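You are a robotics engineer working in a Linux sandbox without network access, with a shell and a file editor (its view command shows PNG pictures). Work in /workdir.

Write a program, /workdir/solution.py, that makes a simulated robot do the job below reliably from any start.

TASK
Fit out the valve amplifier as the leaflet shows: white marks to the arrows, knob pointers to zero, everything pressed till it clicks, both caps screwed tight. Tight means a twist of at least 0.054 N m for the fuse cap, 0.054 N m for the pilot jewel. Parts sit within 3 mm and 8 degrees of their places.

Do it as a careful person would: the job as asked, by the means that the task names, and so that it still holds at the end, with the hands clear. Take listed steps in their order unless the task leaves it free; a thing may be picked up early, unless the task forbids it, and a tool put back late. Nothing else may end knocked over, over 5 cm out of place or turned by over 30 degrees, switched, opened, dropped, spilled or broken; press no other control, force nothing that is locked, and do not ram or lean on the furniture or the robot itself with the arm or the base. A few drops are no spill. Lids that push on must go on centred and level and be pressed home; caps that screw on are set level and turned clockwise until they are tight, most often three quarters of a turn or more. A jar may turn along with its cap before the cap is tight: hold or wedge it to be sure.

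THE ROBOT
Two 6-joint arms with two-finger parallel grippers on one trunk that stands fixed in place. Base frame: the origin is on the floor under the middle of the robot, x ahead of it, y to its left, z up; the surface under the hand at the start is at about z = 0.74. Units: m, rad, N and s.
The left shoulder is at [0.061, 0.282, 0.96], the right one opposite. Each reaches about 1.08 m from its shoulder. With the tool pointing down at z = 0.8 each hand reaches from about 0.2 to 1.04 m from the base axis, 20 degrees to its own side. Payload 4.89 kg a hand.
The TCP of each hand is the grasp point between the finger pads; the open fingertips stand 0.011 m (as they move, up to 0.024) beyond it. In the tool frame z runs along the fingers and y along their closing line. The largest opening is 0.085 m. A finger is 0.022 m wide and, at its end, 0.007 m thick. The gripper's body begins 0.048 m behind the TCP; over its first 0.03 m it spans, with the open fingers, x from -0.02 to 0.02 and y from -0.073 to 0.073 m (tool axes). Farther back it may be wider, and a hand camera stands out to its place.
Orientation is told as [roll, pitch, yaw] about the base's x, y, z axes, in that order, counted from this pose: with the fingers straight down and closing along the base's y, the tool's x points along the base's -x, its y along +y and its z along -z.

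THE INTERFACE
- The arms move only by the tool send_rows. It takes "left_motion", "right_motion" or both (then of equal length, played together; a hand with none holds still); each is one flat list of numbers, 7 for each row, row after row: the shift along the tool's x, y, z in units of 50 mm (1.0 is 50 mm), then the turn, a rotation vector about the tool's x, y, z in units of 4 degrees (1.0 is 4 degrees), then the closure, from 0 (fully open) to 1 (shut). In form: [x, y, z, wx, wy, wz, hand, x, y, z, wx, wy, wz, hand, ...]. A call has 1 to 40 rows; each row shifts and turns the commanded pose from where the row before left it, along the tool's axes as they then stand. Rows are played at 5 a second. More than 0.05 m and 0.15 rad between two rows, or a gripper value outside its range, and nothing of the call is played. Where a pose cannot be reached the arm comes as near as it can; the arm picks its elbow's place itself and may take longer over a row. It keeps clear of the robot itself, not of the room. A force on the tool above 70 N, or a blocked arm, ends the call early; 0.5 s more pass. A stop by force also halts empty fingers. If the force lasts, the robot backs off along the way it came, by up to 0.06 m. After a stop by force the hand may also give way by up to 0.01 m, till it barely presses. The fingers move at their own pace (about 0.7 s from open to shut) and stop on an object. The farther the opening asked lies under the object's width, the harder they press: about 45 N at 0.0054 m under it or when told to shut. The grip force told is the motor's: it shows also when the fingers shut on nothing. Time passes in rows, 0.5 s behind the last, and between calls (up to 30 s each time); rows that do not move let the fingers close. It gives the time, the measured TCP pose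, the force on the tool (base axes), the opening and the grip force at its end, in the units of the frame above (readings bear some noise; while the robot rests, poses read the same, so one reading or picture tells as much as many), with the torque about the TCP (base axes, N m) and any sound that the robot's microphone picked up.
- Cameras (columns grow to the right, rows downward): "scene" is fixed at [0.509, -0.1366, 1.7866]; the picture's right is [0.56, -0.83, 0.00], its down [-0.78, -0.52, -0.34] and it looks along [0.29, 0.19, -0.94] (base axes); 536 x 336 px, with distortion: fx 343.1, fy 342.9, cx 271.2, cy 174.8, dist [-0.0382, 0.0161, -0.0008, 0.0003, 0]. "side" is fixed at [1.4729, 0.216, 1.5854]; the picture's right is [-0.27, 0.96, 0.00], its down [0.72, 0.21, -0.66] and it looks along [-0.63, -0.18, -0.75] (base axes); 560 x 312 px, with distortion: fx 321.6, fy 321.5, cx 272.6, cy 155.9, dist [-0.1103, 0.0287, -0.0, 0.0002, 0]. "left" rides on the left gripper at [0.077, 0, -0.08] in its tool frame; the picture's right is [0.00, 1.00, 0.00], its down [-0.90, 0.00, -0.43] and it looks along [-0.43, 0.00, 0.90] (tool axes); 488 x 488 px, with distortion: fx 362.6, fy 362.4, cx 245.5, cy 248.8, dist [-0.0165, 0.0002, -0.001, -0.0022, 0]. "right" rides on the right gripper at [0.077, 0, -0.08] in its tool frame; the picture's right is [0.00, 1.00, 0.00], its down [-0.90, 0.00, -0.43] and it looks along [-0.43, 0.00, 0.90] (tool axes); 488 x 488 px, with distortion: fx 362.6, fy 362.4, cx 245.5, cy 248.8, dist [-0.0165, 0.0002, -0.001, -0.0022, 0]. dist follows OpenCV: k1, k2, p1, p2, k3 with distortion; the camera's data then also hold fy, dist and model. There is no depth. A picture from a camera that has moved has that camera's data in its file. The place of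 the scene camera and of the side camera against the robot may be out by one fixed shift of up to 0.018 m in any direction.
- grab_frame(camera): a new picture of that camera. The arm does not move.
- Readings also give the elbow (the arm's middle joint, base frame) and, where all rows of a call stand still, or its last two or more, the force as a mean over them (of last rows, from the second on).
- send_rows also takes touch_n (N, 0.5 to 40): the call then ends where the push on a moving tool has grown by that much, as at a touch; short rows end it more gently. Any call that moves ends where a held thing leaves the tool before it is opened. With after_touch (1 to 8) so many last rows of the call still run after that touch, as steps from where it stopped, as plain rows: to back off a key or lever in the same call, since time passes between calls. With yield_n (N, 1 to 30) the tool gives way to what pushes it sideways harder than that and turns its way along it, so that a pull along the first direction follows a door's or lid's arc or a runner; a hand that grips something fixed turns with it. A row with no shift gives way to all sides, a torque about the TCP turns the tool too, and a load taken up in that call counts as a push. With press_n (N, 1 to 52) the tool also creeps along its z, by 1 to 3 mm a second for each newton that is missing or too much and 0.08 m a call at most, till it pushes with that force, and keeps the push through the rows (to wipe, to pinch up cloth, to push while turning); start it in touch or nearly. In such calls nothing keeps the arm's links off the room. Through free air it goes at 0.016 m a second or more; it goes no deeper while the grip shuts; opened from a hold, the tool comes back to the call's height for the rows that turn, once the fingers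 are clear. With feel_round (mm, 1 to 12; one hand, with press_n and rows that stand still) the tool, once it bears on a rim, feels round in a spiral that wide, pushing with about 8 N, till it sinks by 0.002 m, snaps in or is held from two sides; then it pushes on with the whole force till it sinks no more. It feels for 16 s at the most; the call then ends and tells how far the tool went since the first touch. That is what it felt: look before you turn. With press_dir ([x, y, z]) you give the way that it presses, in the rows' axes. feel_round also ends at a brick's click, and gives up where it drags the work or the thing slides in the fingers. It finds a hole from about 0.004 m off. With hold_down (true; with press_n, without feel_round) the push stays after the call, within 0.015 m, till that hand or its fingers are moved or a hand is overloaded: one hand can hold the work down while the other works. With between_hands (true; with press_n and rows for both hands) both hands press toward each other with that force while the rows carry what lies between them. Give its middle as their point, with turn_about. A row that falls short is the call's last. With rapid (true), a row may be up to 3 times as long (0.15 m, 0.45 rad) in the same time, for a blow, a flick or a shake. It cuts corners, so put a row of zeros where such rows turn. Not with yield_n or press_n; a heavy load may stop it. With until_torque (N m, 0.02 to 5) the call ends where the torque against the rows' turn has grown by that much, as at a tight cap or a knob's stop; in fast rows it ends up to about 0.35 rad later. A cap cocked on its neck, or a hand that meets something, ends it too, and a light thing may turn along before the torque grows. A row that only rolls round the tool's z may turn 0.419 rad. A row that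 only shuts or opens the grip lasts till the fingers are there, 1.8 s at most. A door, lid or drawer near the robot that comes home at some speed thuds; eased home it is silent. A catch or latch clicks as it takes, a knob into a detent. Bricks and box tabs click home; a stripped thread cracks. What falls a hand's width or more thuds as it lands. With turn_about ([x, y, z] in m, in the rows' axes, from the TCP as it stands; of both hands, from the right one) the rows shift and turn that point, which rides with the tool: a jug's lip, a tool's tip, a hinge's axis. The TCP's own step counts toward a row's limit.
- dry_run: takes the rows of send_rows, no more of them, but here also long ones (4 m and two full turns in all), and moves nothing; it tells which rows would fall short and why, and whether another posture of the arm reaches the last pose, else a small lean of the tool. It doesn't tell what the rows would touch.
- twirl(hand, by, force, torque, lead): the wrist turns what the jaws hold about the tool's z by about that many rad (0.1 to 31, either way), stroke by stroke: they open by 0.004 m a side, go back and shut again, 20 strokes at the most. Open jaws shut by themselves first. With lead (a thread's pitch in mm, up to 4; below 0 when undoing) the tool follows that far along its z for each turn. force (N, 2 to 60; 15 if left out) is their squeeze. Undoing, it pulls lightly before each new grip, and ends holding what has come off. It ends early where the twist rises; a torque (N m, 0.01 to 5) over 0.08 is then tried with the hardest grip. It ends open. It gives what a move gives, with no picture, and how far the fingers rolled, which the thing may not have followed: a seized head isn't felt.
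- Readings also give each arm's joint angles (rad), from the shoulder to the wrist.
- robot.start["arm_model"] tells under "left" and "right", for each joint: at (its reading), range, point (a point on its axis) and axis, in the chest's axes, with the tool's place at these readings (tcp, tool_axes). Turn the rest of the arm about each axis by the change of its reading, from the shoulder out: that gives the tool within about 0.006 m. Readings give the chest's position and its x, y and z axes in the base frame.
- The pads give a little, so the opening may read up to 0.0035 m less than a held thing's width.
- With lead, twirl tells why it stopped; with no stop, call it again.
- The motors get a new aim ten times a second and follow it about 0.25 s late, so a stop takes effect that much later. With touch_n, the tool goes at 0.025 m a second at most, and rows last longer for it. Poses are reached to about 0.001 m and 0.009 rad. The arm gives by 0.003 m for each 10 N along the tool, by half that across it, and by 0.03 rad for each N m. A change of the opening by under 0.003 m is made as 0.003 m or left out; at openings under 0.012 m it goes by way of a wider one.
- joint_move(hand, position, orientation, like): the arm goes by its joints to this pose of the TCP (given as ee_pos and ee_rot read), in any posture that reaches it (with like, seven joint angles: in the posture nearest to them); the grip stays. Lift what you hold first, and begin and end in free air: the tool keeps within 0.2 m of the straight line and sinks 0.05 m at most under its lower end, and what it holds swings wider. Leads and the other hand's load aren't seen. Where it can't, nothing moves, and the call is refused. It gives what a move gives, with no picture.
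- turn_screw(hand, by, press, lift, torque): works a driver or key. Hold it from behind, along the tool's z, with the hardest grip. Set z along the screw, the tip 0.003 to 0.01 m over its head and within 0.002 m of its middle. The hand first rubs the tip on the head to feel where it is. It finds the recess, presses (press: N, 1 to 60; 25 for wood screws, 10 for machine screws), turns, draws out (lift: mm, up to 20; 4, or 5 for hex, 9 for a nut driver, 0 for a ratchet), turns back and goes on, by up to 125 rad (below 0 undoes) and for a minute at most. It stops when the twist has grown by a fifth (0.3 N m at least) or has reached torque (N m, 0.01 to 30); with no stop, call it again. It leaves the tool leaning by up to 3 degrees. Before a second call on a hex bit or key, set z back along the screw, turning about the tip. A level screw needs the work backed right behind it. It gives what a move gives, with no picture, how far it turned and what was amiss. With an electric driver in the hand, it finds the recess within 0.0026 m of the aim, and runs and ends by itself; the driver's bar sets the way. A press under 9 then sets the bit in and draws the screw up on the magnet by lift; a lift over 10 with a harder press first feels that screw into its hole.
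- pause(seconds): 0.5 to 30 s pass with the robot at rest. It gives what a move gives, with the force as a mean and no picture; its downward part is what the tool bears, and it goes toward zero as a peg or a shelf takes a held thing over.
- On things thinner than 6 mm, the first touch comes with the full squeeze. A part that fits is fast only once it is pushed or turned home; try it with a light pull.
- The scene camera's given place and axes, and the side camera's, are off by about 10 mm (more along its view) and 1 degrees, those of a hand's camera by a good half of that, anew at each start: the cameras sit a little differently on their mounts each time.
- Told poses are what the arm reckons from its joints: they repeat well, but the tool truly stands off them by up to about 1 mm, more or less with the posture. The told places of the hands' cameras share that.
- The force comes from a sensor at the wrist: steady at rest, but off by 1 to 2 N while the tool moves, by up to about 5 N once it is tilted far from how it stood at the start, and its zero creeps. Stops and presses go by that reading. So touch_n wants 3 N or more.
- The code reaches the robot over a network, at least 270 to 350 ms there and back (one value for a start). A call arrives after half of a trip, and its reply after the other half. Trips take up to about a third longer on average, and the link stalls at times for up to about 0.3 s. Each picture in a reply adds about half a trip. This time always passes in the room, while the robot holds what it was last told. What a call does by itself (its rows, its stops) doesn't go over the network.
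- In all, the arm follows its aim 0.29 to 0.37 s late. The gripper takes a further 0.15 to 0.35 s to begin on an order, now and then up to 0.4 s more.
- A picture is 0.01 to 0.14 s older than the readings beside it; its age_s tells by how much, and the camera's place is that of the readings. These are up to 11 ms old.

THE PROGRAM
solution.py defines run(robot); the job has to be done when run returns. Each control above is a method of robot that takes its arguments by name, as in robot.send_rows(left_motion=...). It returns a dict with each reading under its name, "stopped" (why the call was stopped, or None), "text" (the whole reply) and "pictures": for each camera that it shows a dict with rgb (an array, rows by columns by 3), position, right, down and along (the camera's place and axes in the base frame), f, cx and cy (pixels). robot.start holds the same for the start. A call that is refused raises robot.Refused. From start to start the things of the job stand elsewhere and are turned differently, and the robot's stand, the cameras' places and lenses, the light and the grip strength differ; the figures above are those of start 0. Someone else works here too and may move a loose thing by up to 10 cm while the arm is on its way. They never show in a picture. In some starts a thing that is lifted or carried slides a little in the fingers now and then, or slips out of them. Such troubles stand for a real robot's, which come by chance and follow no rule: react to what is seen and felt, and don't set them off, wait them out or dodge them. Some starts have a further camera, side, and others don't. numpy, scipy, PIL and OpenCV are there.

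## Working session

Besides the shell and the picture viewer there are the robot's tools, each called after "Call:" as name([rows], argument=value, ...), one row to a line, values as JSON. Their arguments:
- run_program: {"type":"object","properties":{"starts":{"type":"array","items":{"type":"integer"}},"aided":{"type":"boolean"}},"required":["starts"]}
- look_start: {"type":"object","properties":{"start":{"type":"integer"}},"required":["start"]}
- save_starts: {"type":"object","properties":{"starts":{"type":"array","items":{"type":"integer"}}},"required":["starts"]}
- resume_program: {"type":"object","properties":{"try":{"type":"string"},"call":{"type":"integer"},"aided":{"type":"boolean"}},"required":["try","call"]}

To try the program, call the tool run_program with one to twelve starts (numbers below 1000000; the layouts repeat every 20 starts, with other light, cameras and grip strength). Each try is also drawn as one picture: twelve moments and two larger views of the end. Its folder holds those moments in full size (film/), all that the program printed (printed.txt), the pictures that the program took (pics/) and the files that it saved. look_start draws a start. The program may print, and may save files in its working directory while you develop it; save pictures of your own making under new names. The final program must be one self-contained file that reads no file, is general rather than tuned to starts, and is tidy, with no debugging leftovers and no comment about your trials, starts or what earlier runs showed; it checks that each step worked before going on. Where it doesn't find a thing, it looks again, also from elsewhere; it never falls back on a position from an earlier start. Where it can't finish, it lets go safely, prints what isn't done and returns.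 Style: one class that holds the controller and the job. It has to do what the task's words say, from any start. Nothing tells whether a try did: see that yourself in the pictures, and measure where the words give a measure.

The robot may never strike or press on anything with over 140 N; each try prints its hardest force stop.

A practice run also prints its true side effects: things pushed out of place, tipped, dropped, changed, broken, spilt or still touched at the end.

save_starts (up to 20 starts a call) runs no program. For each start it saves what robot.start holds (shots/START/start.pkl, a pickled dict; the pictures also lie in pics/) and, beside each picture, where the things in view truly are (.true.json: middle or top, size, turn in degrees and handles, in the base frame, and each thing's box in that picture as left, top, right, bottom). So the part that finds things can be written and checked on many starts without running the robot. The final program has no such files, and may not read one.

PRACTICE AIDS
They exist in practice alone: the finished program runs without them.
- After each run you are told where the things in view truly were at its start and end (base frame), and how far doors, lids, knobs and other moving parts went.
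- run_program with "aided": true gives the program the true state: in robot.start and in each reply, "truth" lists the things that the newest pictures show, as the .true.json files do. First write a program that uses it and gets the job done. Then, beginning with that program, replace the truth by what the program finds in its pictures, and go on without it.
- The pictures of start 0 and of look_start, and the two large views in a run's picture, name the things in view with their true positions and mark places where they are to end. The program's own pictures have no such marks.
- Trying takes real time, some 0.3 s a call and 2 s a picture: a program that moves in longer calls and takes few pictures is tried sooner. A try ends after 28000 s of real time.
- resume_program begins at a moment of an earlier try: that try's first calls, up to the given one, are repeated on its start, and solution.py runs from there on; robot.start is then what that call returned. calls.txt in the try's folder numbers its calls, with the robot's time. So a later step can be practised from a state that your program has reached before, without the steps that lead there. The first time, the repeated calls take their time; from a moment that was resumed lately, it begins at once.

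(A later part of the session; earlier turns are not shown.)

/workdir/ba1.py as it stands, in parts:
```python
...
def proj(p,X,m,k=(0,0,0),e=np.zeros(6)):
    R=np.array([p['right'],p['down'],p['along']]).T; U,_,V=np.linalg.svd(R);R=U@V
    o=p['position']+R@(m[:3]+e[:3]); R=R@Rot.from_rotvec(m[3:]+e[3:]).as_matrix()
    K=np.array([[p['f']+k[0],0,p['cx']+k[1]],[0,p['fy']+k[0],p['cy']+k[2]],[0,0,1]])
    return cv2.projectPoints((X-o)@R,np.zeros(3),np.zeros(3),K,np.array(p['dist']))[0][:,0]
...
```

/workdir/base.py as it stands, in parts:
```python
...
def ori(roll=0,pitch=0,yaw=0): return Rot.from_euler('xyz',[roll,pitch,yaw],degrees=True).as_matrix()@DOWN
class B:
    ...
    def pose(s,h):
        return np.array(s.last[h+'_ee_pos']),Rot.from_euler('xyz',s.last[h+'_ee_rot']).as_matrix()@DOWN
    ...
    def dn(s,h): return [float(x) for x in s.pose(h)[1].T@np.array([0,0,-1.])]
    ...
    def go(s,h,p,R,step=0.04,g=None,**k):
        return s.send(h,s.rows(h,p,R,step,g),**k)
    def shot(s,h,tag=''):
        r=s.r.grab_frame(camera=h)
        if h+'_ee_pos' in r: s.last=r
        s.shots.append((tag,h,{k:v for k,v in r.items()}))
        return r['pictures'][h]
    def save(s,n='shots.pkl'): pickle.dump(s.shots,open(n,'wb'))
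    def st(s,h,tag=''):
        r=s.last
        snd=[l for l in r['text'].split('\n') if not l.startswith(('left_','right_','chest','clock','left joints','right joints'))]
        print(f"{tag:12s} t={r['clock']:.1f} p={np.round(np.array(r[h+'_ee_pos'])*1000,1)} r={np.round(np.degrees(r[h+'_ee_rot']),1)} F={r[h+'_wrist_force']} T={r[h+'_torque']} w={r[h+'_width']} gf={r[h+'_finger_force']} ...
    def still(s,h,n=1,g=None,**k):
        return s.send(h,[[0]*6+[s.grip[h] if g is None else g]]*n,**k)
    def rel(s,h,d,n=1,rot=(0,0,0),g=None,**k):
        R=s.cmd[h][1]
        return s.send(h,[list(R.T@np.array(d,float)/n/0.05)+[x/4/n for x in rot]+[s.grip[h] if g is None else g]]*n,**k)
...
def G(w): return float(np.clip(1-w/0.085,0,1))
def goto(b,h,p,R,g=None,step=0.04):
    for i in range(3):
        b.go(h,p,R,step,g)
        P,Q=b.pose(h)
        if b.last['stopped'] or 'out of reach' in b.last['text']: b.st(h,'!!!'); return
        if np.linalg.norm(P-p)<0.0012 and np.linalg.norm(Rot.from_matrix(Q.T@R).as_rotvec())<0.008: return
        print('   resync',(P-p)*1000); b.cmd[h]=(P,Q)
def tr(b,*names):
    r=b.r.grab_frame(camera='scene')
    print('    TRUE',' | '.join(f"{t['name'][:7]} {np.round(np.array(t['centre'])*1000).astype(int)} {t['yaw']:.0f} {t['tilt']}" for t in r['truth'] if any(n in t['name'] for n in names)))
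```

View /workdir/runs/007_start0/film.png

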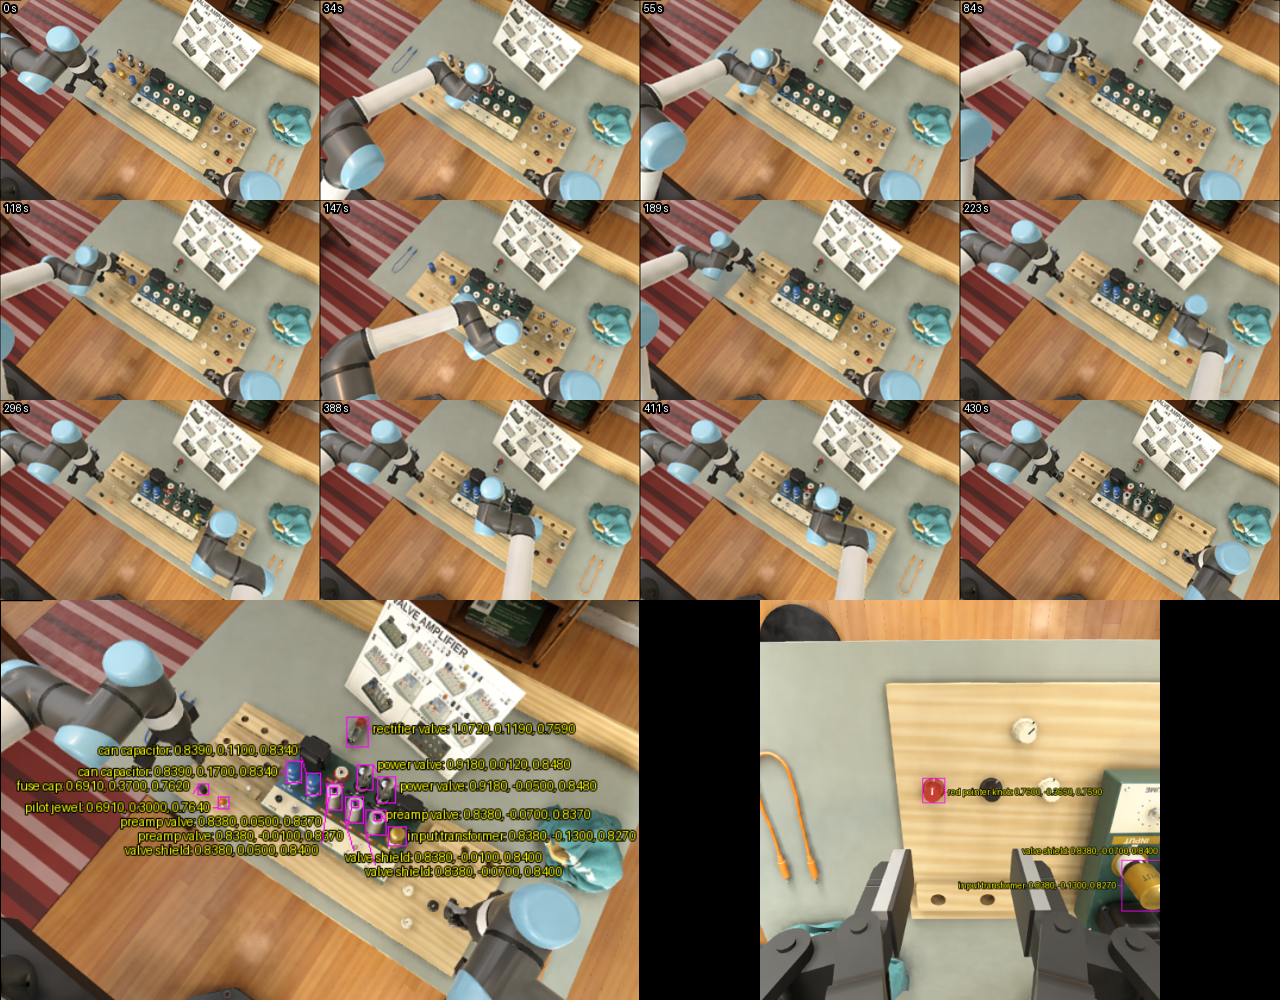

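```bash
cd /workdir; cat > cal0.py <<'E'
import pickle,cv2,numpy as np
from scipy.spatial.transform import Rotation as Rot
np.set_printoptions(precision=4,suppress=True,linewidth=200)
MOUNT={'left':np.r_[np.array([0.0641,-5.3798,-4.9455])/1000,np.radians([0.0863,-0.3969,-0.1917])],'right':np.r_[np.array([1.1343,-1.984,-5.6384])/1000,np.radians([-0.3582,-0.3998,0.3574])]}
class Cam:
    def __init__(s,p,m):
        R=np.array([p['right'],p['down'],p['along']]).T; U,_,V=np.linalg.svd(R);R=U@V
        s.o=p['position']+R@m[:3]; s.R=R@Rot.from_rotvec(m[3:]).as_matrix(); s.rgb=p['rgb']
        s.K=np.array([[p['f'],0,p['cx']],[0,p['fy'],p['cy']],[0,0,1]]); s.d=np.array(p['dist'])
    def proj(s,X):
        X=np.asarray(X,float); c=(X-s.o)@s.R; x=c[...,0]/c[...,2];y=c[...,1]/c[...,2];r=x*x+y*y;k=s.d
        f=1+k[0]*r+k[1]*r*r
        return np.stack([s.K[0,0]*(x*f+2*k[2]*x*y+k[3]*(r+2*x*x))+s.K[0,2],s.K[1,1]*(y*f+k[2]*(r+2*y*y)+2*k[3]*x*y)+s.K[1,2]],-1)
    def samp(s,X):
        uv=s.proj(X).astype(np.float32); return cv2.remap(s.rgb,uv[...,0],uv[...,1],cv2.INTER_CUBIC)
def load(run):
    return [(t,Cam(r['pictures'][h],MOUNT[h]),r) for t,h,r in pickle.load(open(f'runs/{run}/shots.pkl','rb'))]
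def plan(c,x,y,z,half,ppm=8,grid=5):
    t=(np.arange(-half*ppm,half*ppm)+0.5)/ppm/1000
    X=np.stack(np.broadcast_arrays(x-t[:,None],y-t[None],z),-1); im=c.samp(X).copy()
    for k in range(-(half//grid)*grid,half+1,grid):
        p=int((k+half)*ppm)
        for k2 in range(-(half//grid)*grid,half+1,grid): cv2.circle(im,(p,int((k2+half)*ppm)),1,(255,0,255) if k or k2 else (0,255,0),-1)
    return im
def elev(c,x,y,z0,z1,half,ppm=8,grid=5):
    d=np.array([x,y])-c.o[:2]; d/=np.linalg.norm(d); side=np.array([d[1],-d[0],0])
    t=(np.arange(-half*ppm,half*ppm)+0.5)/ppm/1000; zz=z1-(np.arange(int(round((z1-z0)*1000*ppm)))+0.5)/ppm/1000
    X=np.array([x,y,0])+t[None,:,None]*side+zz[:,None,None]*np.array([0,0,1]); im=c.samp(X).copy()
    for z in range(int(np.ceil(z0*1000/grid))*grid,int(z1*1000)+1,grid):
        v=int((z1*1000-z)*ppm)
        if z%10==0: cv2.putText(im,str(z),(0,v+4),0,0.4,(255,0,255),1)
        for k in range(-(half//grid)*grid,half+1,grid): cv2.circle(im,(int((k+half)*ppm),v),1,(255,0,255) if k else (0,255,0),-1)
    return im
def row(ims):
    H=max(i.shape[0] for i in ims); return np.hstack([np.pad(i,((0,H-i.shape[0]),(0,0),(0,0))) for i in ims])
def col(ims):
    W=max(i.shape[1] for i in ims); return np.vstack([np.pad(i,((0,0),(0,W-i.shape[1]),(0,0))) for i in ims])
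def show(im,n='a'): cv2.imwrite(f'v/{n}.png',im[...,::-1])
E
cat > x4.py <<'E'
def run(robot):
    b=B(robot)
    def view(h,tag,target,dist,pitch,yaw):
        R=ori(0,pitch,yaw)
        al=R@np.array([-0.431,0,0.902]); cam=np.array(target)-al*dist
        p=cam-R@np.array([0.077,0,-0.08])
        b.go(h,p,R); b.still(h); b.st(h,tag); b.shot(h,tag)
    h='left'
    view(h,'hold',(0.77,0.145,0.81),0.15,10,0)
    view(h,'hold',(0.77,0.145,0.81),0.15,-50,0)
    view(h,'shaft',(0.77,0.03,0.81),0.15,-50,0)
    view(h,'shaft',(0.77,0.03,0.81),0.15,10,0)
    b.go(h,[0.7,0.3,0.95],ori(0,-30,0))
    view(h,'caps',(0.69,0.335,0.765),0.16,-45,0)
    view(h,'fuse',(0.758,0.30,0.775),0.16,-40,0)
    b.go(h,[0.75,0.33,0.95],ori(0,-30,0))
    view(h,'cans',(0.84,0.335,0.80),0.21,-45,0)
    view(h,'valves',(0.925,0.335,0.825),0.22,-45,0)
    b.go(h,[0.7,0.33,1.0],ori())
    h='right'
    view(h,'knobs',(0.76,-0.26,0.765),0.16,-40,0)
    view(h,'knobs',(0.76,-0.33,0.765),0.16,-40,0)
    b.go(h,[0.75,-0.3,0.95],ori(0,-30,0))
    view(h,'shields',(0.84,-0.295,0.81),0.22,-45,0)
    view(h,'preamps',(0.925,-0.26,0.82),0.22,-35,0)
    b.save()
E
cat base.py x4.py > solution.py
```

```text
(no output)
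```

Call:
run_program(starts=[0], aided=true)

```text
start 0: the program ran to its end; ended at 53 s after 40 calls; force stops 0; side effects: none; picture: runs/008_start0/film.png
truly, at the start (base frame, m): mains fuse middle [0.758, 0.335, 0.765], turned -90.0 degrees; rectifier valve middle [0.925, 0.405, 0.802], turned -75.0 degrees; power valve middle [0.925, 0.265, 0.802], turned -75.0 degrees; power valve middle [0.925, 0.335, 0.802], turned -89.0 degrees; can capacitor middle [0.84, 0.265, 0.787], turned -101.0 degrees; can capacitor middle [0.84, 0.405, 0.787], turned -112.0 degrees; input transformer middle [0.84, 0.335, 0.78], turned -96.0 degrees; preamp valve middle [0.925, -0.225, 0.791], turned -95.0 degrees; preamp valve middle [0.925, -0.295, 0.791], turned -113.0 degrees; preamp valve middle [0.925, -0.365, 0.791], turned -113.0 degrees; valve shield middle [0.84, -0.225, 0.791], turned -90.0 degrees; valve shield middle [0.84, -0.295, 0.791], turned -90.0 degrees; valve shield middle [0.84, -0.365, 0.791], turned -90.0 degrees; pilot bulb middle [0.758, 0.265, 0.763], turned -90.0 degrees; fuse cap middle [0.69, 0.37, 0.762], turned -90.0 degrees; pilot jewel middle [0.69, 0.3, 0.764], turned -90.0 degrees
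truly, at the end (base frame, m): rectifier valve middle [0.925, 0.405, 0.802], turned -75.0 degrees; power valve middle [0.925, 0.265, 0.802], turned -75.0 degrees; power valve middle [0.925, 0.335, 0.802], turned -89.0 degrees; can capacitor middle [0.84, 0.265, 0.787], turned -101.0 degrees; can capacitor middle [0.84, 0.405, 0.787], turned -112.0 degrees; input transformer middle [0.84, 0.335, 0.78], turned -96.0 degrees; preamp valve middle [0.925, -0.225, 0.791], turned -95.0 degrees; preamp valve middle [0.925, -0.295, 0.791], turned -113.0 degrees; preamp valve middle [0.925, -0.365, 0.791], turned -113.0 degrees; valve shield middle [0.84, -0.225, 0.791], turned -90.0 degrees; valve shield middle [0.84, -0.295, 0.791], turned -90.0 degrees; valve shield middle [0.84, -0.365, 0.791], turned -90.0 degrees; fuse cap middle [0.69, 0.37, 0.762], turned -90.0 degrees; pilot jewel middle [0.69, 0.3, 0.764], turned -90.0 degrees; red pointer knob middle [0.76, -0.365, 0.759], turned -65.0 degrees; cream pointer knob middle [0.76, -0.225, 0.759], turned -82.0 degrees
hold         t=3.6 p=[791.8 144.8 862. ] r=[ 0.1 10.   0. ] F=[0.1, -0.5, -0.7] T=[0.06, 0.04, -0.02] w=0.0853 gf=0.0 []
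hold         t=8.2 p=[735.2 144.7 854.7] r=[  0.1 -50.1   0.2] F=[1.2, 2.2, 0.8] T=[-0.22, 0.21, -0.25] w=0.0853 gf=0.0 []
shaft        t=11.6 p=[735.5  30.1 854.9] r=[  0.  -50.1   0.2] F=[0.6, 2.0, 0.5] T=[-0.23, 0.12, -0.23] w=0.0853 gf=0.0 []
shaft        t=16.0 p=[791.8  30.3 862.2] r=[0.1 9.7 0.1] F=[0.5, -0.4, -1.1] T=[0.06, 0.08, 0.0] w=0.0853 gf=0.2 []
caps         t=22.2 p=[650.  334.7 816.1] r=[ -0.1 -45.2   0.2] F=[0.6, 1.6, 0.8] T=[-0.19, 0.15, -0.16] w=0.0853 gf=0.1 []
fuse         t=25.5 p=[722.9 299.6 829.8] r=[ -0.1 -40.    0.1] F=[0.2, 1.8, 0.3] T=[-0.24, 0.06, -0.19] w=0.0853 gf=0.0 []
cans         t=30.8 p=[752.5 335.1 868.2] r=[  0. -45.   0.] F=[0.6, 1.6, 0.6] T=[-0.18, 0.12, -0.18] w=0.0853 gf=0.0 []
valves       t=34.1 p=[828.1 334.8 896. ] r=[  0.  -45.1   0. ] F=[0.0, 1.9, 0.0] T=[-0.23, 0.02, -0.2] w=0.0853 gf=0.1 []
knobs        t=41.0 p=[ 724.7 -259.3  819.7] r=[  0.  -40.    0.1] F=[0.4, -0.9, -0.8] T=[0.03, -0.09, 0.06] w=0.0853 gf=0.0 []
knobs        t=44.2 p=[ 725.7 -329.4  819.2] r=[  0.  -39.9   0.1] F=[0.2, -0.1, -1.4] T=[-0.07, -0.12, 0.0] w=0.0853 gf=0.0 []
shields      t=49.1 p=[ 743.6 -294.3  881.4] r=[ -0.1 -44.7   0.1] F=[0.3, -1.1, -1.2] T=[0.03, -0.14, 0.08] w=0.0853 gf=0.1 []
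preamps      t=52.5 p=[ 842.  -258.9  906.8] r=[  0.1 -35.2  -0.1] F=[0.2, -0.4, -1.2] T=[0.02, -0.12, 0.01] w=0.0853 gf=0.1 []
```

```bash
cd /workdir; python3 - <<'E'
from cal0 import *
L=load('008_start0')
a=row([plan(L[0][1],0.77,0.175,0.816,20),plan(L[0][1],0.77,0.12,0.812,20),plan(L[3][1],0.77,0.06,0.7985,25),plan(L[3][1],0.77,0.0,0.816,20)])
b=row([elev(L[1][1],0.77,0.175,0.785,0.83,20),elev(L[1][1],0.77,0.12,0.785,0.83,20),elev(L[2][1],0.77,0.06,0.785,0.83,20),elev(L[2][1],0.77,0.0,0.785,0.83,20),elev(L[8][1],0.76,-0.225,0.735,0.78,20),elev(L[9][1],0.76,-0.365,0.735,0.78,20)])
c=row([elev(L[4][1],0.69,0.37,0.735,0.79,20),elev(L[4][1],0.69,0.30,0.735,0.79,20),elev(L[5][1],0.758,0.335,0.735,0.79,20),elev(L[5][1],0.758,0.265,0.735,0.79,20),elev(L[8][1],0.76,-0.295,0.735,0.79,20)])
show(col([a,b,c]))
print([ (t,c.o) for t,c,r in L])
E
```

```text
[('hold', array([0.724 , 0.1448, 0.9573])), ('hold', array([0.6193, 0.1444, 0.8429])), ('shaft', array([0.6197, 0.0297, 0.8431])), ('shaft', array([0.7237, 0.0304, 0.9571])), ('caps', array([0.5337, 0.3345, 0.8148])), ('fuse', array([0.6065, 0.2999, 0.8387])), ('cans', array([0.6358, 0.3356, 0.8666])), ('valves', array([0.7115, 0.3352, 0.8947])), ('knobs', array([ 0.608 , -0.2588,  0.8328])), ('knobs', array([ 0.609 , -0.3286,  0.8323])), ('shields', array([ 0.6266, -0.2936,  0.8848])), ('preamps', array([ 0.7271, -0.2583,  0.9295]))]
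```

View /workdir/v/a.png

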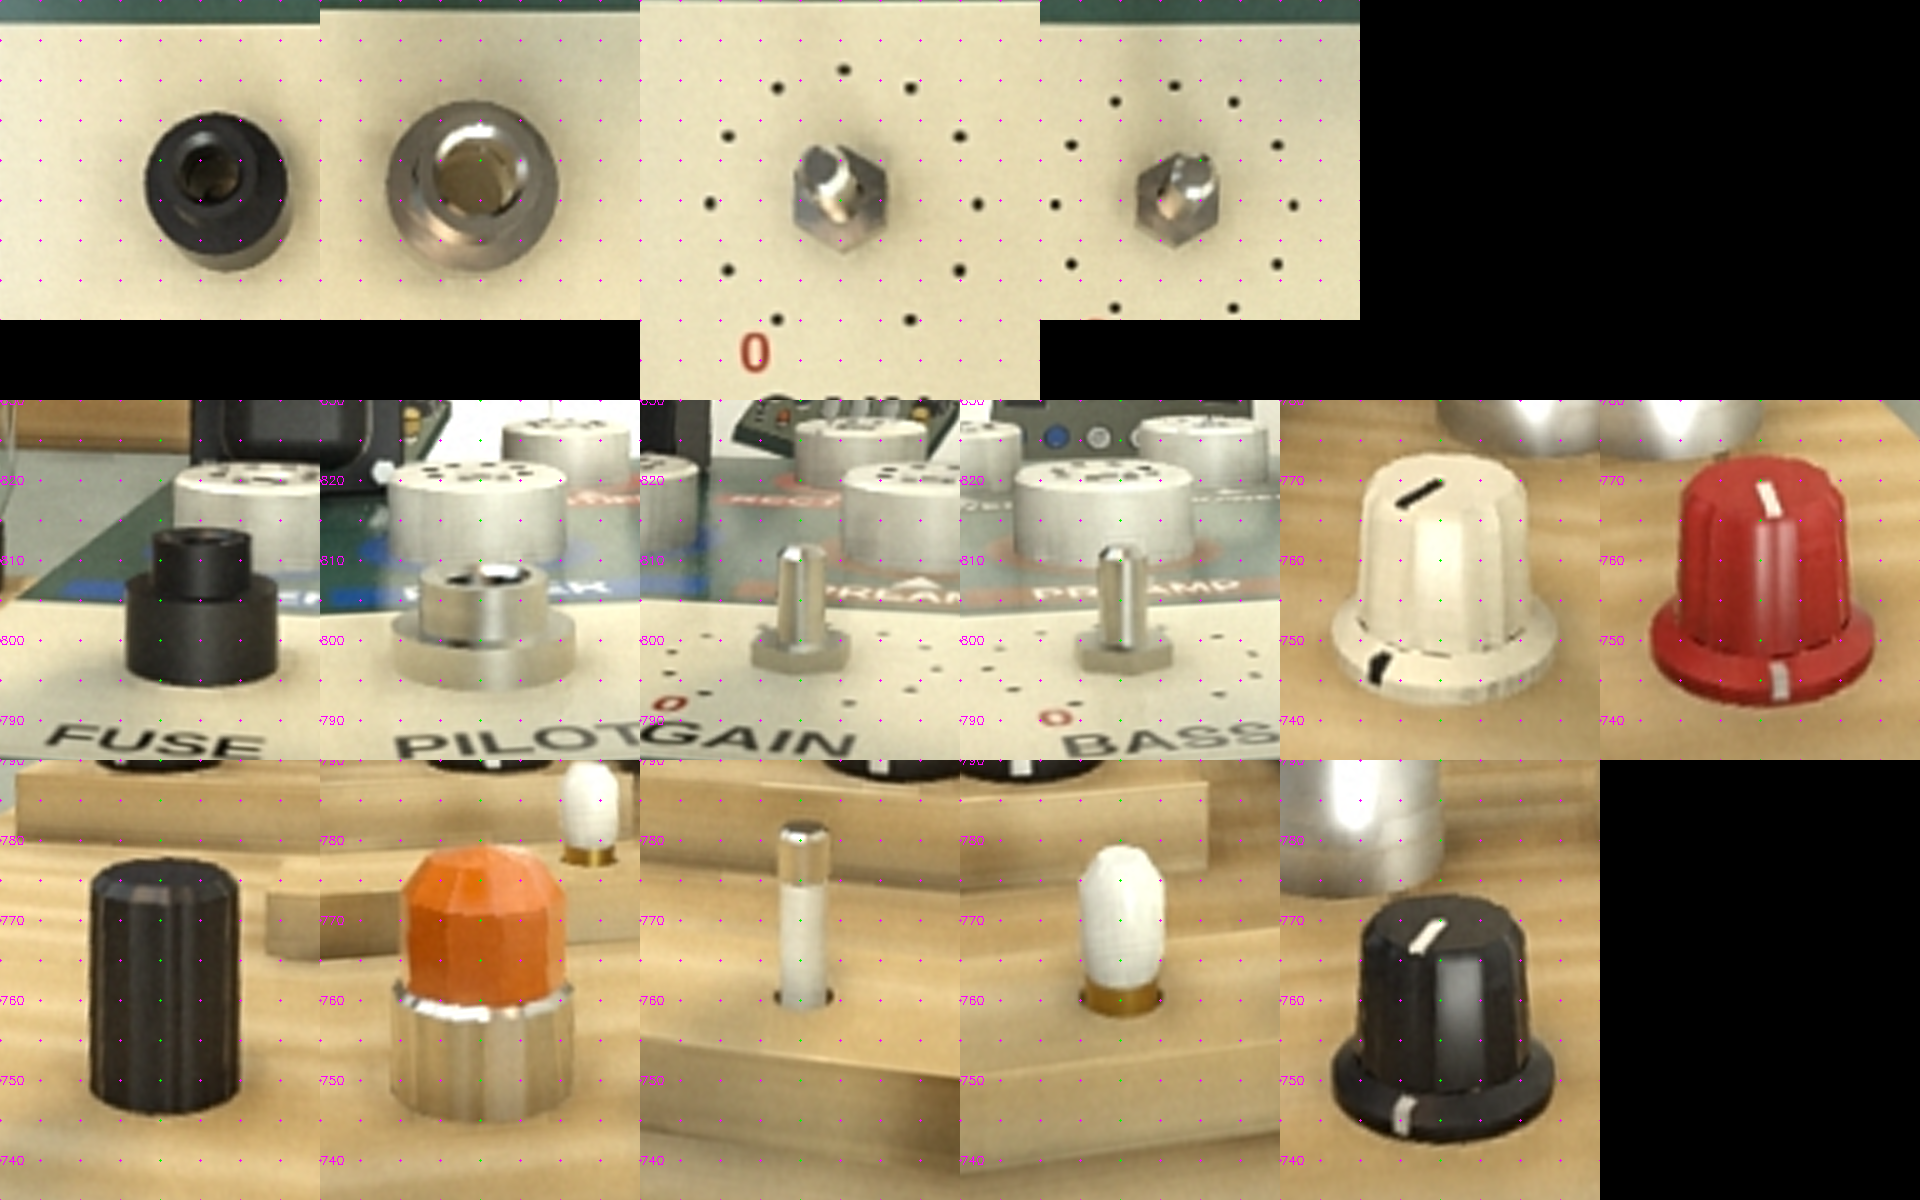

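```bash
cd /workdir; python3 - <<'E'
from cal0 import *
L=load('008_start0')
k=dict(ppm=6)
a=row([elev(L[7][1],0.925,0.405,0.745,0.865,25,**k),elev(L[7][1],0.925,0.335,0.745,0.865,25,**k),elev(L[11][1],0.925,-0.225,0.745,0.865,25,**k),elev(L[6][1],0.84,0.265,0.745,0.865,25,**k),elev(L[6][1],0.84,0.335,0.745,0.865,25,**k),elev(L[10][1],0.84,-0.295,0.735,0.855,25,**k)])
show(a)
E
cat > x5.py <<'E'
def letgo(b,h,w,name):
    b.still(h,4,press_n=1,press_dir=b.dn(h)); b.st(h,'eased')
    b.still(h,1,g=G(w+0.008)); b.st(h,'open')
    b.rel(h,[-0.0,0,0.03],2); b.st(h,'up30'); b.cmd[h]=b.pose(h)
    b.shot(h,name+' done'); tr(b,name)
def small(b,h,name,src,yaw,w,dst,dz,force,dyaw=0,off=(0,0)):
    src=np.array(src); R=ori(0,0,yaw)
    goto(b,h,[src[0],src[1],0.88],R,g=G(w+0.014))
    goto(b,h,src,R); b.shot(h,name+' at')
    b.still(h,1,g=1); b.st(h,name+' grip')
    b.go(h,[src[0],src[1],0.88],R)
    R=ori(0,0,dyaw); z=src[2]+dz
    b.go(h,[dst[0],dst[1],0.88],R)
    goto(b,h,[dst[0]+off[0],dst[1]+off[1],z+0.006],R); b.st(h,'over'); b.shot(h,name+' over'); tr(b,name)
    b.rel(h,[0,0,-0.03],20,touch_n=3); b.st(h,'touch')
    for f in force:
        b.still(h,8,press_n=f,press_dir=b.dn(h)); b.st(h,f'press{f}')
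        if 'snap' in b.last['text'] or 'click' in b.last['text']: break
    b.shot(h,name+' pressed'); tr(b,name)
def run(robot):
    b=B(robot); h='left'
    small(b,h,'bulb',(0.758,0.265,0.790),0,0.011,(0.77,0.12),0.8085-0.749,(4,8,12,16,22)); letgo(b,h,0.011,'bulb')
    small(b,h,'fuse',(0.758,0.335,0.795),0,0.0063,(0.77,0.17),0.813-0.749,(4,8,12,16,22)); letgo(b,h,0.0063,'fuse')
    for name,src,w,dst,dz in (('jewel',(0.69,0.30,0.777),0.023,(0.77,0.12),0.828-0.749),('fuse cap',(0.69,0.37,0.780),0.019,(0.77,0.17),0.835-0.749)):
        small(b,h,name,src,0,w,dst,dz,(4,))
        for k in range(2):
            b.last=robot.twirl(hand=h,by=8,force=15,torque=0.07,lead=1.5); b.st(h,'twirl'); b.cmd[h]=b.pose(h); tr(b,name)
            if 'twist' in b.last['text']: break
        b.grip[h]=G(w+0.01); b.rel(h,[0,0,0.04],2); b.shot(h,name+' done'); tr(b,name)
    goto(b,h,[0.7,0.33,1.0],ori()); h='right'
    for src,yaw,d,off,dy in (((0.76,-0.365,0.779),25,0.06,(0,0),0),((0.76,-0.225,0.779),8,0.0,(0.0015,0),10)):
        small(b,h,'knob',src,yaw,0.022,(0.77,d),0.8115-0.749,(4,8,12,16,22),dy,off); letgo(b,h,0.022,'knob')
    b.save()
E
python3 - <<'E'
s=open('/workdir/x3.py').read()
open('/workdir/x3_old.py','w').write(s)
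E
cat base.py x5.py > solution.py
```

```text
(no output)
```

View /workdir/v/a.png

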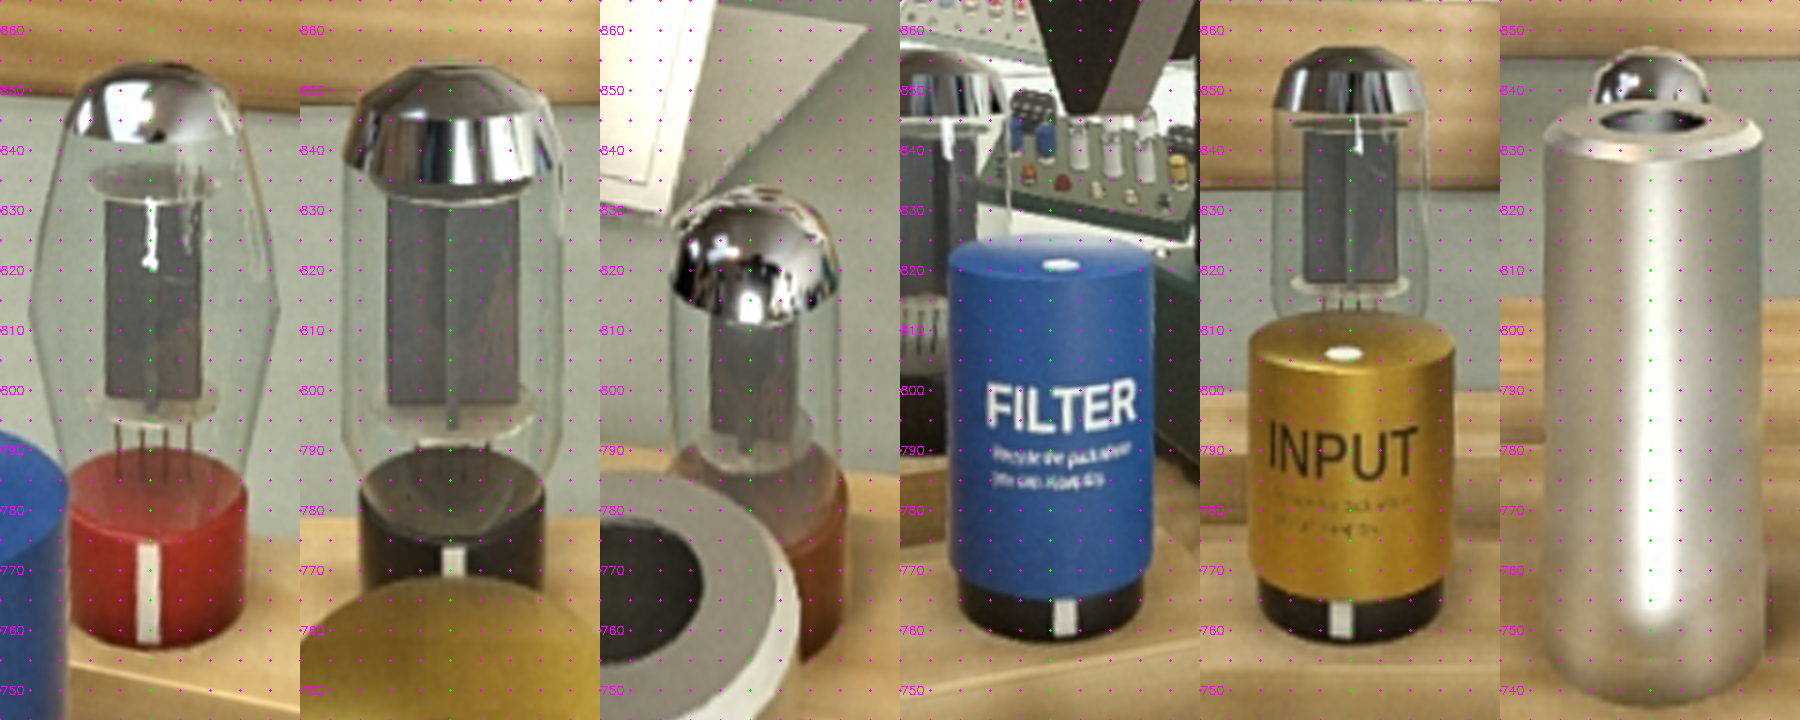

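Call:
run_program(starts=[0], aided=true)

```text
start 0: the program ran to its end; ended at 330 s after 131 calls; force stops 0; side effects: none; picture: runs/009_start0/film.png
truly, at the start (base frame, m): mains fuse middle [0.758, 0.335, 0.765], turned -90.0 degrees; rectifier valve middle [0.925, 0.405, 0.802], turned -75.0 degrees; power valve middle [0.925, 0.265, 0.802], turned -75.0 degrees; power valve middle [0.925, 0.335, 0.802], turned -89.0 degrees; can capacitor middle [0.84, 0.265, 0.787], turned -101.0 degrees; can capacitor middle [0.84, 0.405, 0.787], turned -112.0 degrees; input transformer middle [0.84, 0.335, 0.78], turned -96.0 degrees; preamp valve middle [0.925, -0.225, 0.791], turned -95.0 degrees; preamp valve middle [0.925, -0.295, 0.791], turned -113.0 degrees; preamp valve middle [0.925, -0.365, 0.791], turned -113.0 degrees; valve shield middle [0.84, -0.225, 0.791], turned -90.0 degrees; valve shield middle [0.84, -0.295, 0.791], turned -90.0 degrees; valve shield middle [0.84, -0.365, 0.791], turned -90.0 degrees; pilot bulb middle [0.758, 0.265, 0.763], turned -90.0 degrees; fuse cap middle [0.69, 0.37, 0.762], turned -90.0 degrees; pilot jewel middle [0.69, 0.3, 0.764], turned -90.0 degrees
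truly, at the end (base frame, m): rectifier valve middle [0.925, 0.405, 0.802], turned -75.0 degrees; power valve middle [0.925, 0.265, 0.802], turned -75.0 degrees; power valve middle [0.925, 0.335, 0.802], turned -89.0 degrees; can capacitor middle [0.84, 0.265, 0.787], turned -101.0 degrees; can capacitor middle [0.84, 0.405, 0.787], turned -112.0 degrees; input transformer middle [0.84, 0.335, 0.78], turned -96.0 degrees; preamp valve middle [0.925, -0.225, 0.791], turned -95.0 degrees; preamp valve middle [0.925, -0.295, 0.791], turned -113.0 degrees; preamp valve middle [0.925, -0.365, 0.791], turned -113.0 degrees; valve shield middle [0.84, -0.225, 0.791], turned -90.0 degrees; valve shield middle [0.84, -0.295, 0.791], turned -90.0 degrees; valve shield middle [0.84, -0.365, 0.791], turned -90.0 degrees; fuse cap middle [0.77, 0.17, 0.821], turned -87.0 degrees; pilot jewel middle [0.77, 0.12, 0.817], turned -109.0 degrees; red pointer knob middle [0.77, 0.06, 0.81], turned -90.0 degrees; cream pointer knob middle [0.771, 0.0, 0.816], turned -82.0 degrees
0.5] r=[ 0.1 -0.2  0.2] F=[-4.7, -3.2, 20.8] T=[-0.09, 0.12, -0.14] w=0.0216 gf=45.0 ['heard: snap']
    TRUE red poi [770  60 810] -90 0 | cream p [ 760 -225  759] -82 0
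eased        t=290.5 p=[769.9  59.7 830.5] r=[ 0.  -0.1  0.1] F=[0.5, 0.0, 0.6] T=[0.01, 0.04, -0.07] w=0.0216 gf=44.9 []
open         t=292.1 p=[770.   59.7 830.5] r=[ 0.  -0.1  0.1] F=[0.4, -0.3, 0.4] T=[0.05, 0.03, -0.01] w=0.0304 gf=0.0 []
up30         t=293.6 p=[769.8  59.8 861.1] r=[ 0.1 -0.2  0.1] F=[0.1, -0.4, 0.2] T=[0.06, 0.02, -0.01] w=0.0304 gf=0.1 []
    TRUE red poi [770  60 810] -90 0 | cream p [ 760 -225  759] -82 0
knob grip    t=301.1 p=[ 760.5 -225.5  778.3] r=[0.1 0.  8.1] F=[-0.2, -0.2, 0.4] T=[0.05, -0.02, -0.01] w=0.0216 gf=45.0 []
over         t=306.2 p=[772.2  -0.4 846.9] r=[-0.1 -0.1  9.9] F=[0.2, 0.3, 0.3] T=[-0.04, -0.01, 0.0] w=0.0216 gf=45.0 []
    TRUE red poi [770  60 810] -90 0 | cream p [772   0 828] -81 0
STOP stopped in row 7 (right hand): the force on the tool changed by as much as was asked; the commanded pose now lies on the row's line, as far along as the tool got
touch        t=309.5 p=[772.3  -0.2 840.9] r=[-0.1 -0.1  9.9] F=[0.1, 0.1, 1.2] T=[0.02, -0.03, -0.02] w=0.0216 gf=44.4 ["stopped in row 7 (right hand): the force on the tool changed by as much as was asked; the commanded pose now lies on the row's line, as far along as the tool got"]
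press4       t=312.1 p=[772.2  -0.2 840.9] r=[-0.1 -0.1  9.9] F=[-0.2, 0.0, 3.5] T=[-0.01, -0.01, -0.02] w=0.0216 gf=44.5 []
press8       t=314.7 p=[772.3  -0.1 840.9] r=[ 0.  -0.1  9.9] F=[-1.3, -0.8, 8.9] T=[0.0, 0.08, -0.01] w=0.0216 gf=44.1 []
press12      t=317.4 p=[772.2  -0.2 840.9] r=[ 0.  -0.3  9.9] F=[0.6, 0.3, 12.4] T=[0.06, 0.02, -0.02] w=0.0216 gf=44.9 []
press16      t=320.0 p=[772.4  -0.1 840.9] r=[ 0.  -0.1  9.9] F=[-3.0, -1.6, 15.8] T=[0.0, 0.11, -0.02] w=0.0216 gf=45.1 []
press22      t=322.7 p=[773.6  -0.2 839.4] r=[-0.1 -0.5  9.9] F=[1.3, -1.2, 20.9] T=[-0.06, 0.02, -0.02] w=0.0216 gf=44.7 []
    TRUE red poi [770  60 810] -90 0 | cream p [774   0 820] -81 11
eased        t=325.5 p=[771.1  -0.2 838.9] r=[-0.1 -0.1  9.9] F=[0.2, 0.1, 0.0] T=[-0.02, 0.02, -0.03] w=0.0216 gf=44.7 []
open         t=327.2 p=[771.2  -0.2 838.7] r=[-0.1 -0.1  9.9] F=[0.2, -0.2, 0.3] T=[0.02, 0.01, -0.02] w=0.0304 gf=0.0 []
up30         t=328.6 p=[771.3  -0.3 869.2] r=[-0.1 -0.1  9.9] F=[-0.1, 0.0, -0.3] T=[-0.02, -0.04, -0.04] w=0.0304 gf=0.0 []
    TRUE red poi [770  60 810] -90 0 | cream p [771   0 816] -82 12
```

```bash
cd /workdir; cat runs/009_start0/printed.txt | grep -v '^STOP stopped in row.*as much as was asked' | sed 's/\["stopped in row.*as much as was asked.*/TOUCH/' | head -80
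```

```text
bulb grip    t=5.8 p=[758.  264.8 790.1] r=[ 0.  -0.1 -0.1] F=[0.6, 0.1, -0.4] T=[-0.04, 0.07, 0.01] w=0.0104 gf=45.2 []
over         t=12.2 p=[770.6 120.5 856. ] r=[ 0.  -0.1  0. ] F=[0.1, 0.4, -0.4] T=[-0.05, 0.0, 0.02] w=0.0104 gf=44.2 []
    TRUE pilot b [770 121 829] -90 1
touch        t=16.9 p=[769.7 119.8 839.5] r=[ 0.  -0.1 -0.1] F=[-0.4, 0.0, 0.3] T=[-0.03, 0.0, 0.02] w=0.0104 gf=45.0 TOUCH
press4       t=19.4 p=[769.7 119.8 839.4] r=[-0.1 -0.1 -0.1] F=[-1.1, 0.3, 3.8] T=[-0.04, 0.05, 0.02] w=0.0104 gf=44.8 []
press8       t=22.1 p=[769.8 119.7 839.3] r=[ 0.  -0.1  0. ] F=[-1.9, 0.5, 7.8] T=[-0.01, 0.1, 0.02] w=0.0104 gf=45.1 []
press12      t=24.7 p=[769.6 120.  838.3] r=[-0.1  0.  -0.1] F=[-5.4, -0.1, 12.0] T=[-0.02, 0.16, 0.02] w=0.0104 gf=45.3 ['heard: snap']
    TRUE pilot b [769 120 812] -90 1
eased        t=27.6 p=[769.6 120.  838.3] r=[-0.1  0.  -0.1] F=[-2.5, -1.2, 0.4] T=[-0.07, 0.04, 0.03] w=0.0104 gf=45.0 []
open         t=29.2 p=[770.3 120.5 838.2] r=[-0.1  0.  -0.1] F=[0.1, 0.0, -0.7] T=[-0.01, 0.01, 0.02] w=0.0187 gf=0.1 []
up30         t=30.7 p=[770.4 120.4 867.4] r=[-0.1  0.  -0.1] F=[0.2, 0.1, -1.3] T=[0.0, 0.02, -0.01] w=0.0187 gf=0.0 []
    TRUE pilot b [769 120 812] -90 0
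   resync [-0.4 -0.2  1.4]
   resync [-0.6 -0.4 -0.6]
fuse grip    t=40.8 p=[758.  334.8 795.4] r=[-0.3  0.1 -0.2] F=[0.3, 0.4, -0.5] T=[-0.04, 0.03, 0.01] w=0.0065 gf=43.3 []
over         t=45.7 p=[770.1 169.9 865.9] r=[-0.3  0.1 -0.2] F=[0.1, 0.1, -0.6] T=[-0.02, 0.02, 0.0] w=0.0065 gf=43.3 []
    TRUE mains f [770 170 835] -90 0 | fuse ca [690 370 762] -90 0
touch        t=49.4 p=[770.  170.2 858.1] r=[-0.3  0.1 -0.2] F=[0.1, 0.0, -0.7] T=[0.0, 0.01, 0.0] w=0.0065 gf=42.7 TOUCH
press4       t=52.0 p=[769.7 169.9 843.7] r=[-0.3  0.1 -0.2] F=[0.6, 0.1, -0.3] T=[-0.01, 0.08, 0.01] w=0.0065 gf=43.9 []
press8       t=54.6 p=[769.7 169.8 843.2] r=[-0.3  0.  -0.2] F=[-1.7, 0.6, 7.9] T=[0.03, 0.14, 0.01] w=0.0065 gf=43.2 []
press12      t=57.2 p=[769.8 169.7 843.2] r=[-0.3  0.  -0.2] F=[-2.7, 0.8, 11.7] T=[0.04, 0.16, 0.01] w=0.0065 gf=43.4 []
press16      t=59.8 p=[769.6 169.6 843.3] r=[-0.3  0.  -0.2] F=[-3.8, 1.2, 15.7] T=[0.05, 0.18, 0.01] w=0.0065 gf=43.4 []
press22      t=62.4 p=[769.6 169.7 843.3] r=[-0.4 -0.1 -0.2] F=[-4.1, -0.2, 21.1] T=[0.0, 0.18, 0.01] w=0.0065 gf=43.0 []
    TRUE mains f [770 170 813] -90 0 | fuse ca [690 370 762] -90 0
eased        t=65.3 p=[769.7 169.6 843.4] r=[-0.3  0.1 -0.2] F=[0.2, 0.2, 2.4] T=[0.02, 0.08, 0.01] w=0.0065 gf=43.7 []
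open         t=67.4 p=[769.7 169.6 843.5] r=[-0.3  0.1 -0.2] F=[0.4, 0.1, 0.0] T=[-0.01, 0.05, 0.01] w=0.014 gf=0.1 []
up30         t=68.8 p=[770.  169.4 873.2] r=[-0.3  0.  -0.2] F=[0.1, -0.2, -1.2] T=[0.04, 0.02, -0.01] w=0.014 gf=0.0 []
    TRUE mains f [770 170 813] -90 0 | fuse ca [690 370 762] -90 0
jewel grip   t=75.5 p=[689.3 301.1 777.1] r=[0.  0.2 0.2] F=[0.1, -0.1, -0.4] T=[0.02, 0.03, 0.0] w=0.0216 gf=44.5 []
over         t=80.5 p=[769.8 120.5 862. ] r=[0.  0.2 0.2] F=[0.3, 0.0, -0.5] T=[0.01, 0.04, 0.02] w=0.0216 gf=45.3 []
    TRUE pilot j [771 121 849] -90 0
touch        t=86.4 p=[769.9 120.5 836.3] r=[0.  0.2 0.2] F=[0.5, -0.1, 0.4] T=[0.01, 0.06, 0.02] w=0.0216 gf=45.2 TOUCH
press4       t=89.0 p=[770.  120.4 836.3] r=[0.  0.2 0.2] F=[-0.3, 0.3, 4.0] T=[0.0, 0.1, 0.02] w=0.0216 gf=45.4 []
    TRUE pilot j [771 121 823] -90 0
twirl        t=120.0 p=[769.3 119.4 832.7] r=[  0.2   0.1 -98.2] F=[0.2, 0.1, -0.6] T=[0.01, 0.02, 0.0] w=0.0325 gf=0.1 ['fingers rolled: 7.994', 'strokes: 4']
    TRUE pilot j [769 120 818] 171 0
twirl        t=156.1 p=[769.  119.4 831.7] r=[  0.4   0.  -25.6] F=[0.3, -0.4, -0.6] T=[0.06, 0.03, 0.01] w=0.0328 gf=0.2 ['fingers rolled: 4.73', 'strokes: 4', 'stopped: the twist at the wrist rose to the torque asked for']
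    TRUE pilot j [769 120 817] -109 0
    TRUE pilot j [769 120 817] -109 0
   resync [1.2 0.3 0.1]
fuse cap grip t=166.6 p=[689.9 370.1 780.4] r=[-0.1  0.   0.3] F=[0.4, 0.2, -0.2] T=[0.0, 0.06, 0.02] w=0.0185 gf=44.5 []
over         t=171.6 p=[770.  169.6 871.9] r=[-0.1  0.   0.3] F=[0.3, 0.1, -0.6] T=[-0.02, 0.04, 0.02] w=0.0185 gf=44.5 []
    TRUE fuse ca [770 170 854] -90 0
touch        t=178.0 p=[769.  169.7 841.5] r=[-0.2 -0.2  0.2] F=[-1.1, 0.8, -0.8] T=[-0.07, -0.03, 0.0] w=0.0185 gf=44.8 TOUCH
press4       t=180.6 p=[769.  169.8 841.3] r=[-0.1  0.1  0.2] F=[-4.2, -0.5, 5.6] T=[0.02, 0.16, 0.03] w=0.0185 gf=44.8 []
    TRUE fuse ca [770 170 824] -90 0
twirl        t=212.0 p=[769.5 169.8 839.5] r=[  0.   -0.1 -98.3] F=[-0.2, -0.4, -0.6] T=[0.05, -0.02, 0.0] w=0.0281 gf=0.1 ['fingers rolled: 7.994', 'strokes: 4']
    TRUE fuse ca [770 170 822] 172 0
twirl        t=248.3 p=[769.8 169.6 838.8] r=[  0.   -0.4 -12.9] F=[0.6, -0.3, -0.7] T=[0.05, 0.08, 0.0] w=0.0276 gf=0.1 ['fingers rolled: 4.433', 'strokes: 4', 'stopped: the twist at the wrist rose to the torque asked for']
    TRUE fuse ca [770 170 821] -87 0
    TRUE fuse ca [770 170 821] -87 0
knob grip    t=260.1 p=[ 759.8 -364.1  779.1] r=[ 0.2  0.  25. ] F=[0.2, -0.1, 1.1] T=[0.0, 0.01, -0.01] w=0.0216 gf=45.0 []
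   resync [0.1 1.3 0.9]
over         t=269.5 p=[769.9  59.8 847.2] r=[ 0.   0.  -0.1] F=[0.1, -0.2, 0.4] T=[0.03, 0.01, -0.02] w=0.0216 gf=45.3 []
    TRUE red poi [769  60 827] -90 0 | cream p [ 760 -225  759] -82 0
touch        t=274.1 p=[770.1  59.9 831.7] r=[-0.1  0.  -0.1] F=[0.1, 0.0, 1.5] T=[-0.01, 0.04, -0.01] w=0.0216 gf=44.9 TOUCH
press4       t=276.8 p=[770.1  59.9 831.6] r=[-0.1 -0.1 -0.1] F=[-0.3, -0.3, 5.0] T=[-0.03, 0.05, -0.01] w=0.0216 gf=44.9 []
press8       t=279.4 p=[770.1  59.9 831.6] r=[-0.1 -0.1 -0.1] F=[-1.1, -0.9, 8.5] T=[-0.03, 0.08, -0.01] w=0.0216 gf=45.4 []
press12      t=282.0 p=[770.1  59.9 831.5] r=[-0.1 -0.1 -0.1] F=[-2.0, -1.6, 11.9] T=[-0.03, 0.1, -0.01] w=0.0216 gf=44.9 []
press16      t=284.6 p=[770.2  59.9 831.4] r=[ 0.  -0.2 -0.1] F=[-3.2, -2.1, 15.5] T=[-0.06, 0.1, -0.02] w=0.0216 gf=44.4 []
press22      t=287.6 p=[769.8  59.7 830.5] r=[ 0.1 -0.2  0.2] F=[-4.7, -3.2, 20.8] T=[-0.09, 0.12, -0.14] w=0.0216 gf=45.0 ['heard: snap']
    TRUE red poi [770  60 810] -90 0 | cream p [ 760 -225  759] -82 0
eased        t=290.5 p=[769.9  59.7 830.5] r=[ 0.  -0.1  0.1] F=[0.5, 0.0, 0.6] T=[0.01, 0.04, -0.07] w=0.0216 gf=44.9 []
open         t=292.1 p=[770.   59.7 830.5] r=[ 0.  -0.1  0.1] F=[0.4, -0.3, 0.4] T=[0.05, 0.03, -0.01] w=0.0304 gf=0.0 []
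up30         t=293.6 p=[769.8  59.8 861.1] r=[ 0.1 -0.2  0.1] F=[0.1, -0.4, 0.2] T=[0.06, 0.02, -0.01] w=0.0304 gf=0.1 []
    TRUE red poi [770  60 810] -90 0 | cream p [ 760 -225  759] -82 0
knob grip    t=301.1 p=[ 760.5 -225.5  778.3] r=[0.1 0.  8.1] F=[-0.2, -0.2, 0.4] T=[0.05, -0.02, -0.01] w=0.0216 gf=45.0 []
over         t=306.2 p=[772.2  -0.4 846.9] r=[-0.1 -0.1  9.9] F=[0.2, 0.3, 0.3] T=[-0.04, -0.01, 0.0] w=0.0216 gf=45.0 []
    TRUE red poi [770  60 810] -90 0 | cream p [772   0 828] -81 0
touch        t=309.5 p=[772.3  -0.2 840.9] r=[-0.1 -0.1  9.9] F=[0.1, 0.1, 1.2] T=[0.02, -0.03, -0.02] w=0.0216 gf=44.4 TOUCH
press4       t=312.1 p=[772.2  -0.2 840.9] r=[-0.1 -0.1  9.9] F=[-0.2, 0.0, 3.5] T=[-0.01, -0.01, -0.02] w=0.0216 gf=44.5 []
press8       t=314.7 p=[772.3  -0.1 840.9] r=[ 0.  -0.1  9.9] F=[-1.3, -0.8, 8.9] T=[0.0, 0.08, -0.01] w=0.0216 gf=44.1 []
press12      t=317.4 p=[772.2  -0.2 840.9] r=[ 0.  -0.3  9.9] F=[0.6, 0.3, 12.4] T=[0.06, 0.02, -0.02] w=0.0216 gf=44.9 []
press16      t=320.0 p=[772.4  -0.1 840.9] r=[ 0.  -0.1  9.9] F=[-3.0, -1.6, 15.8] T=[0.0, 0.11, -0.02] w=0.0216 gf=45.1 []
press22      t=322.7 p=[773.6  -0.2 839.4] r=[-0.1 -0.5  9.9] F=[1.3, -1.2, 20.9] T=[-0.06, 0.02, -0.02] w=0.0216 gf=44.7 []
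    TRUE red poi [770  60 810] -90 0 | cream p [774   0 820] -81 11
eased        t=325.5 p=[771.1  -0.2 838.9] r=[-0.1 -0.1  9.9] F=[0.2, 0.1, 0.0] T=[-0.02, 0.02, -0.03] w=0.0216 gf=44.7 []
open         t=327.2 p=[771.2  -0.2 838.7] r=[-0.1 -0.1  9.9] F=[0.2, -0.2, 0.3] T=[0.02, 0.01, -0.02] w=0.0304 gf=0.0 []
up30         t=328.6 p=[771.3  -0.3 869.2] r=[-0.1 -0.1  9.9] F=[-0.1, 0.0, -0.3] T=[-0.02, -0.04, -0.04] w=0.0304 gf=0.0 []
    TRUE red poi [770  60 810] -90 0 | cream p [771   0 816] -82 12
```

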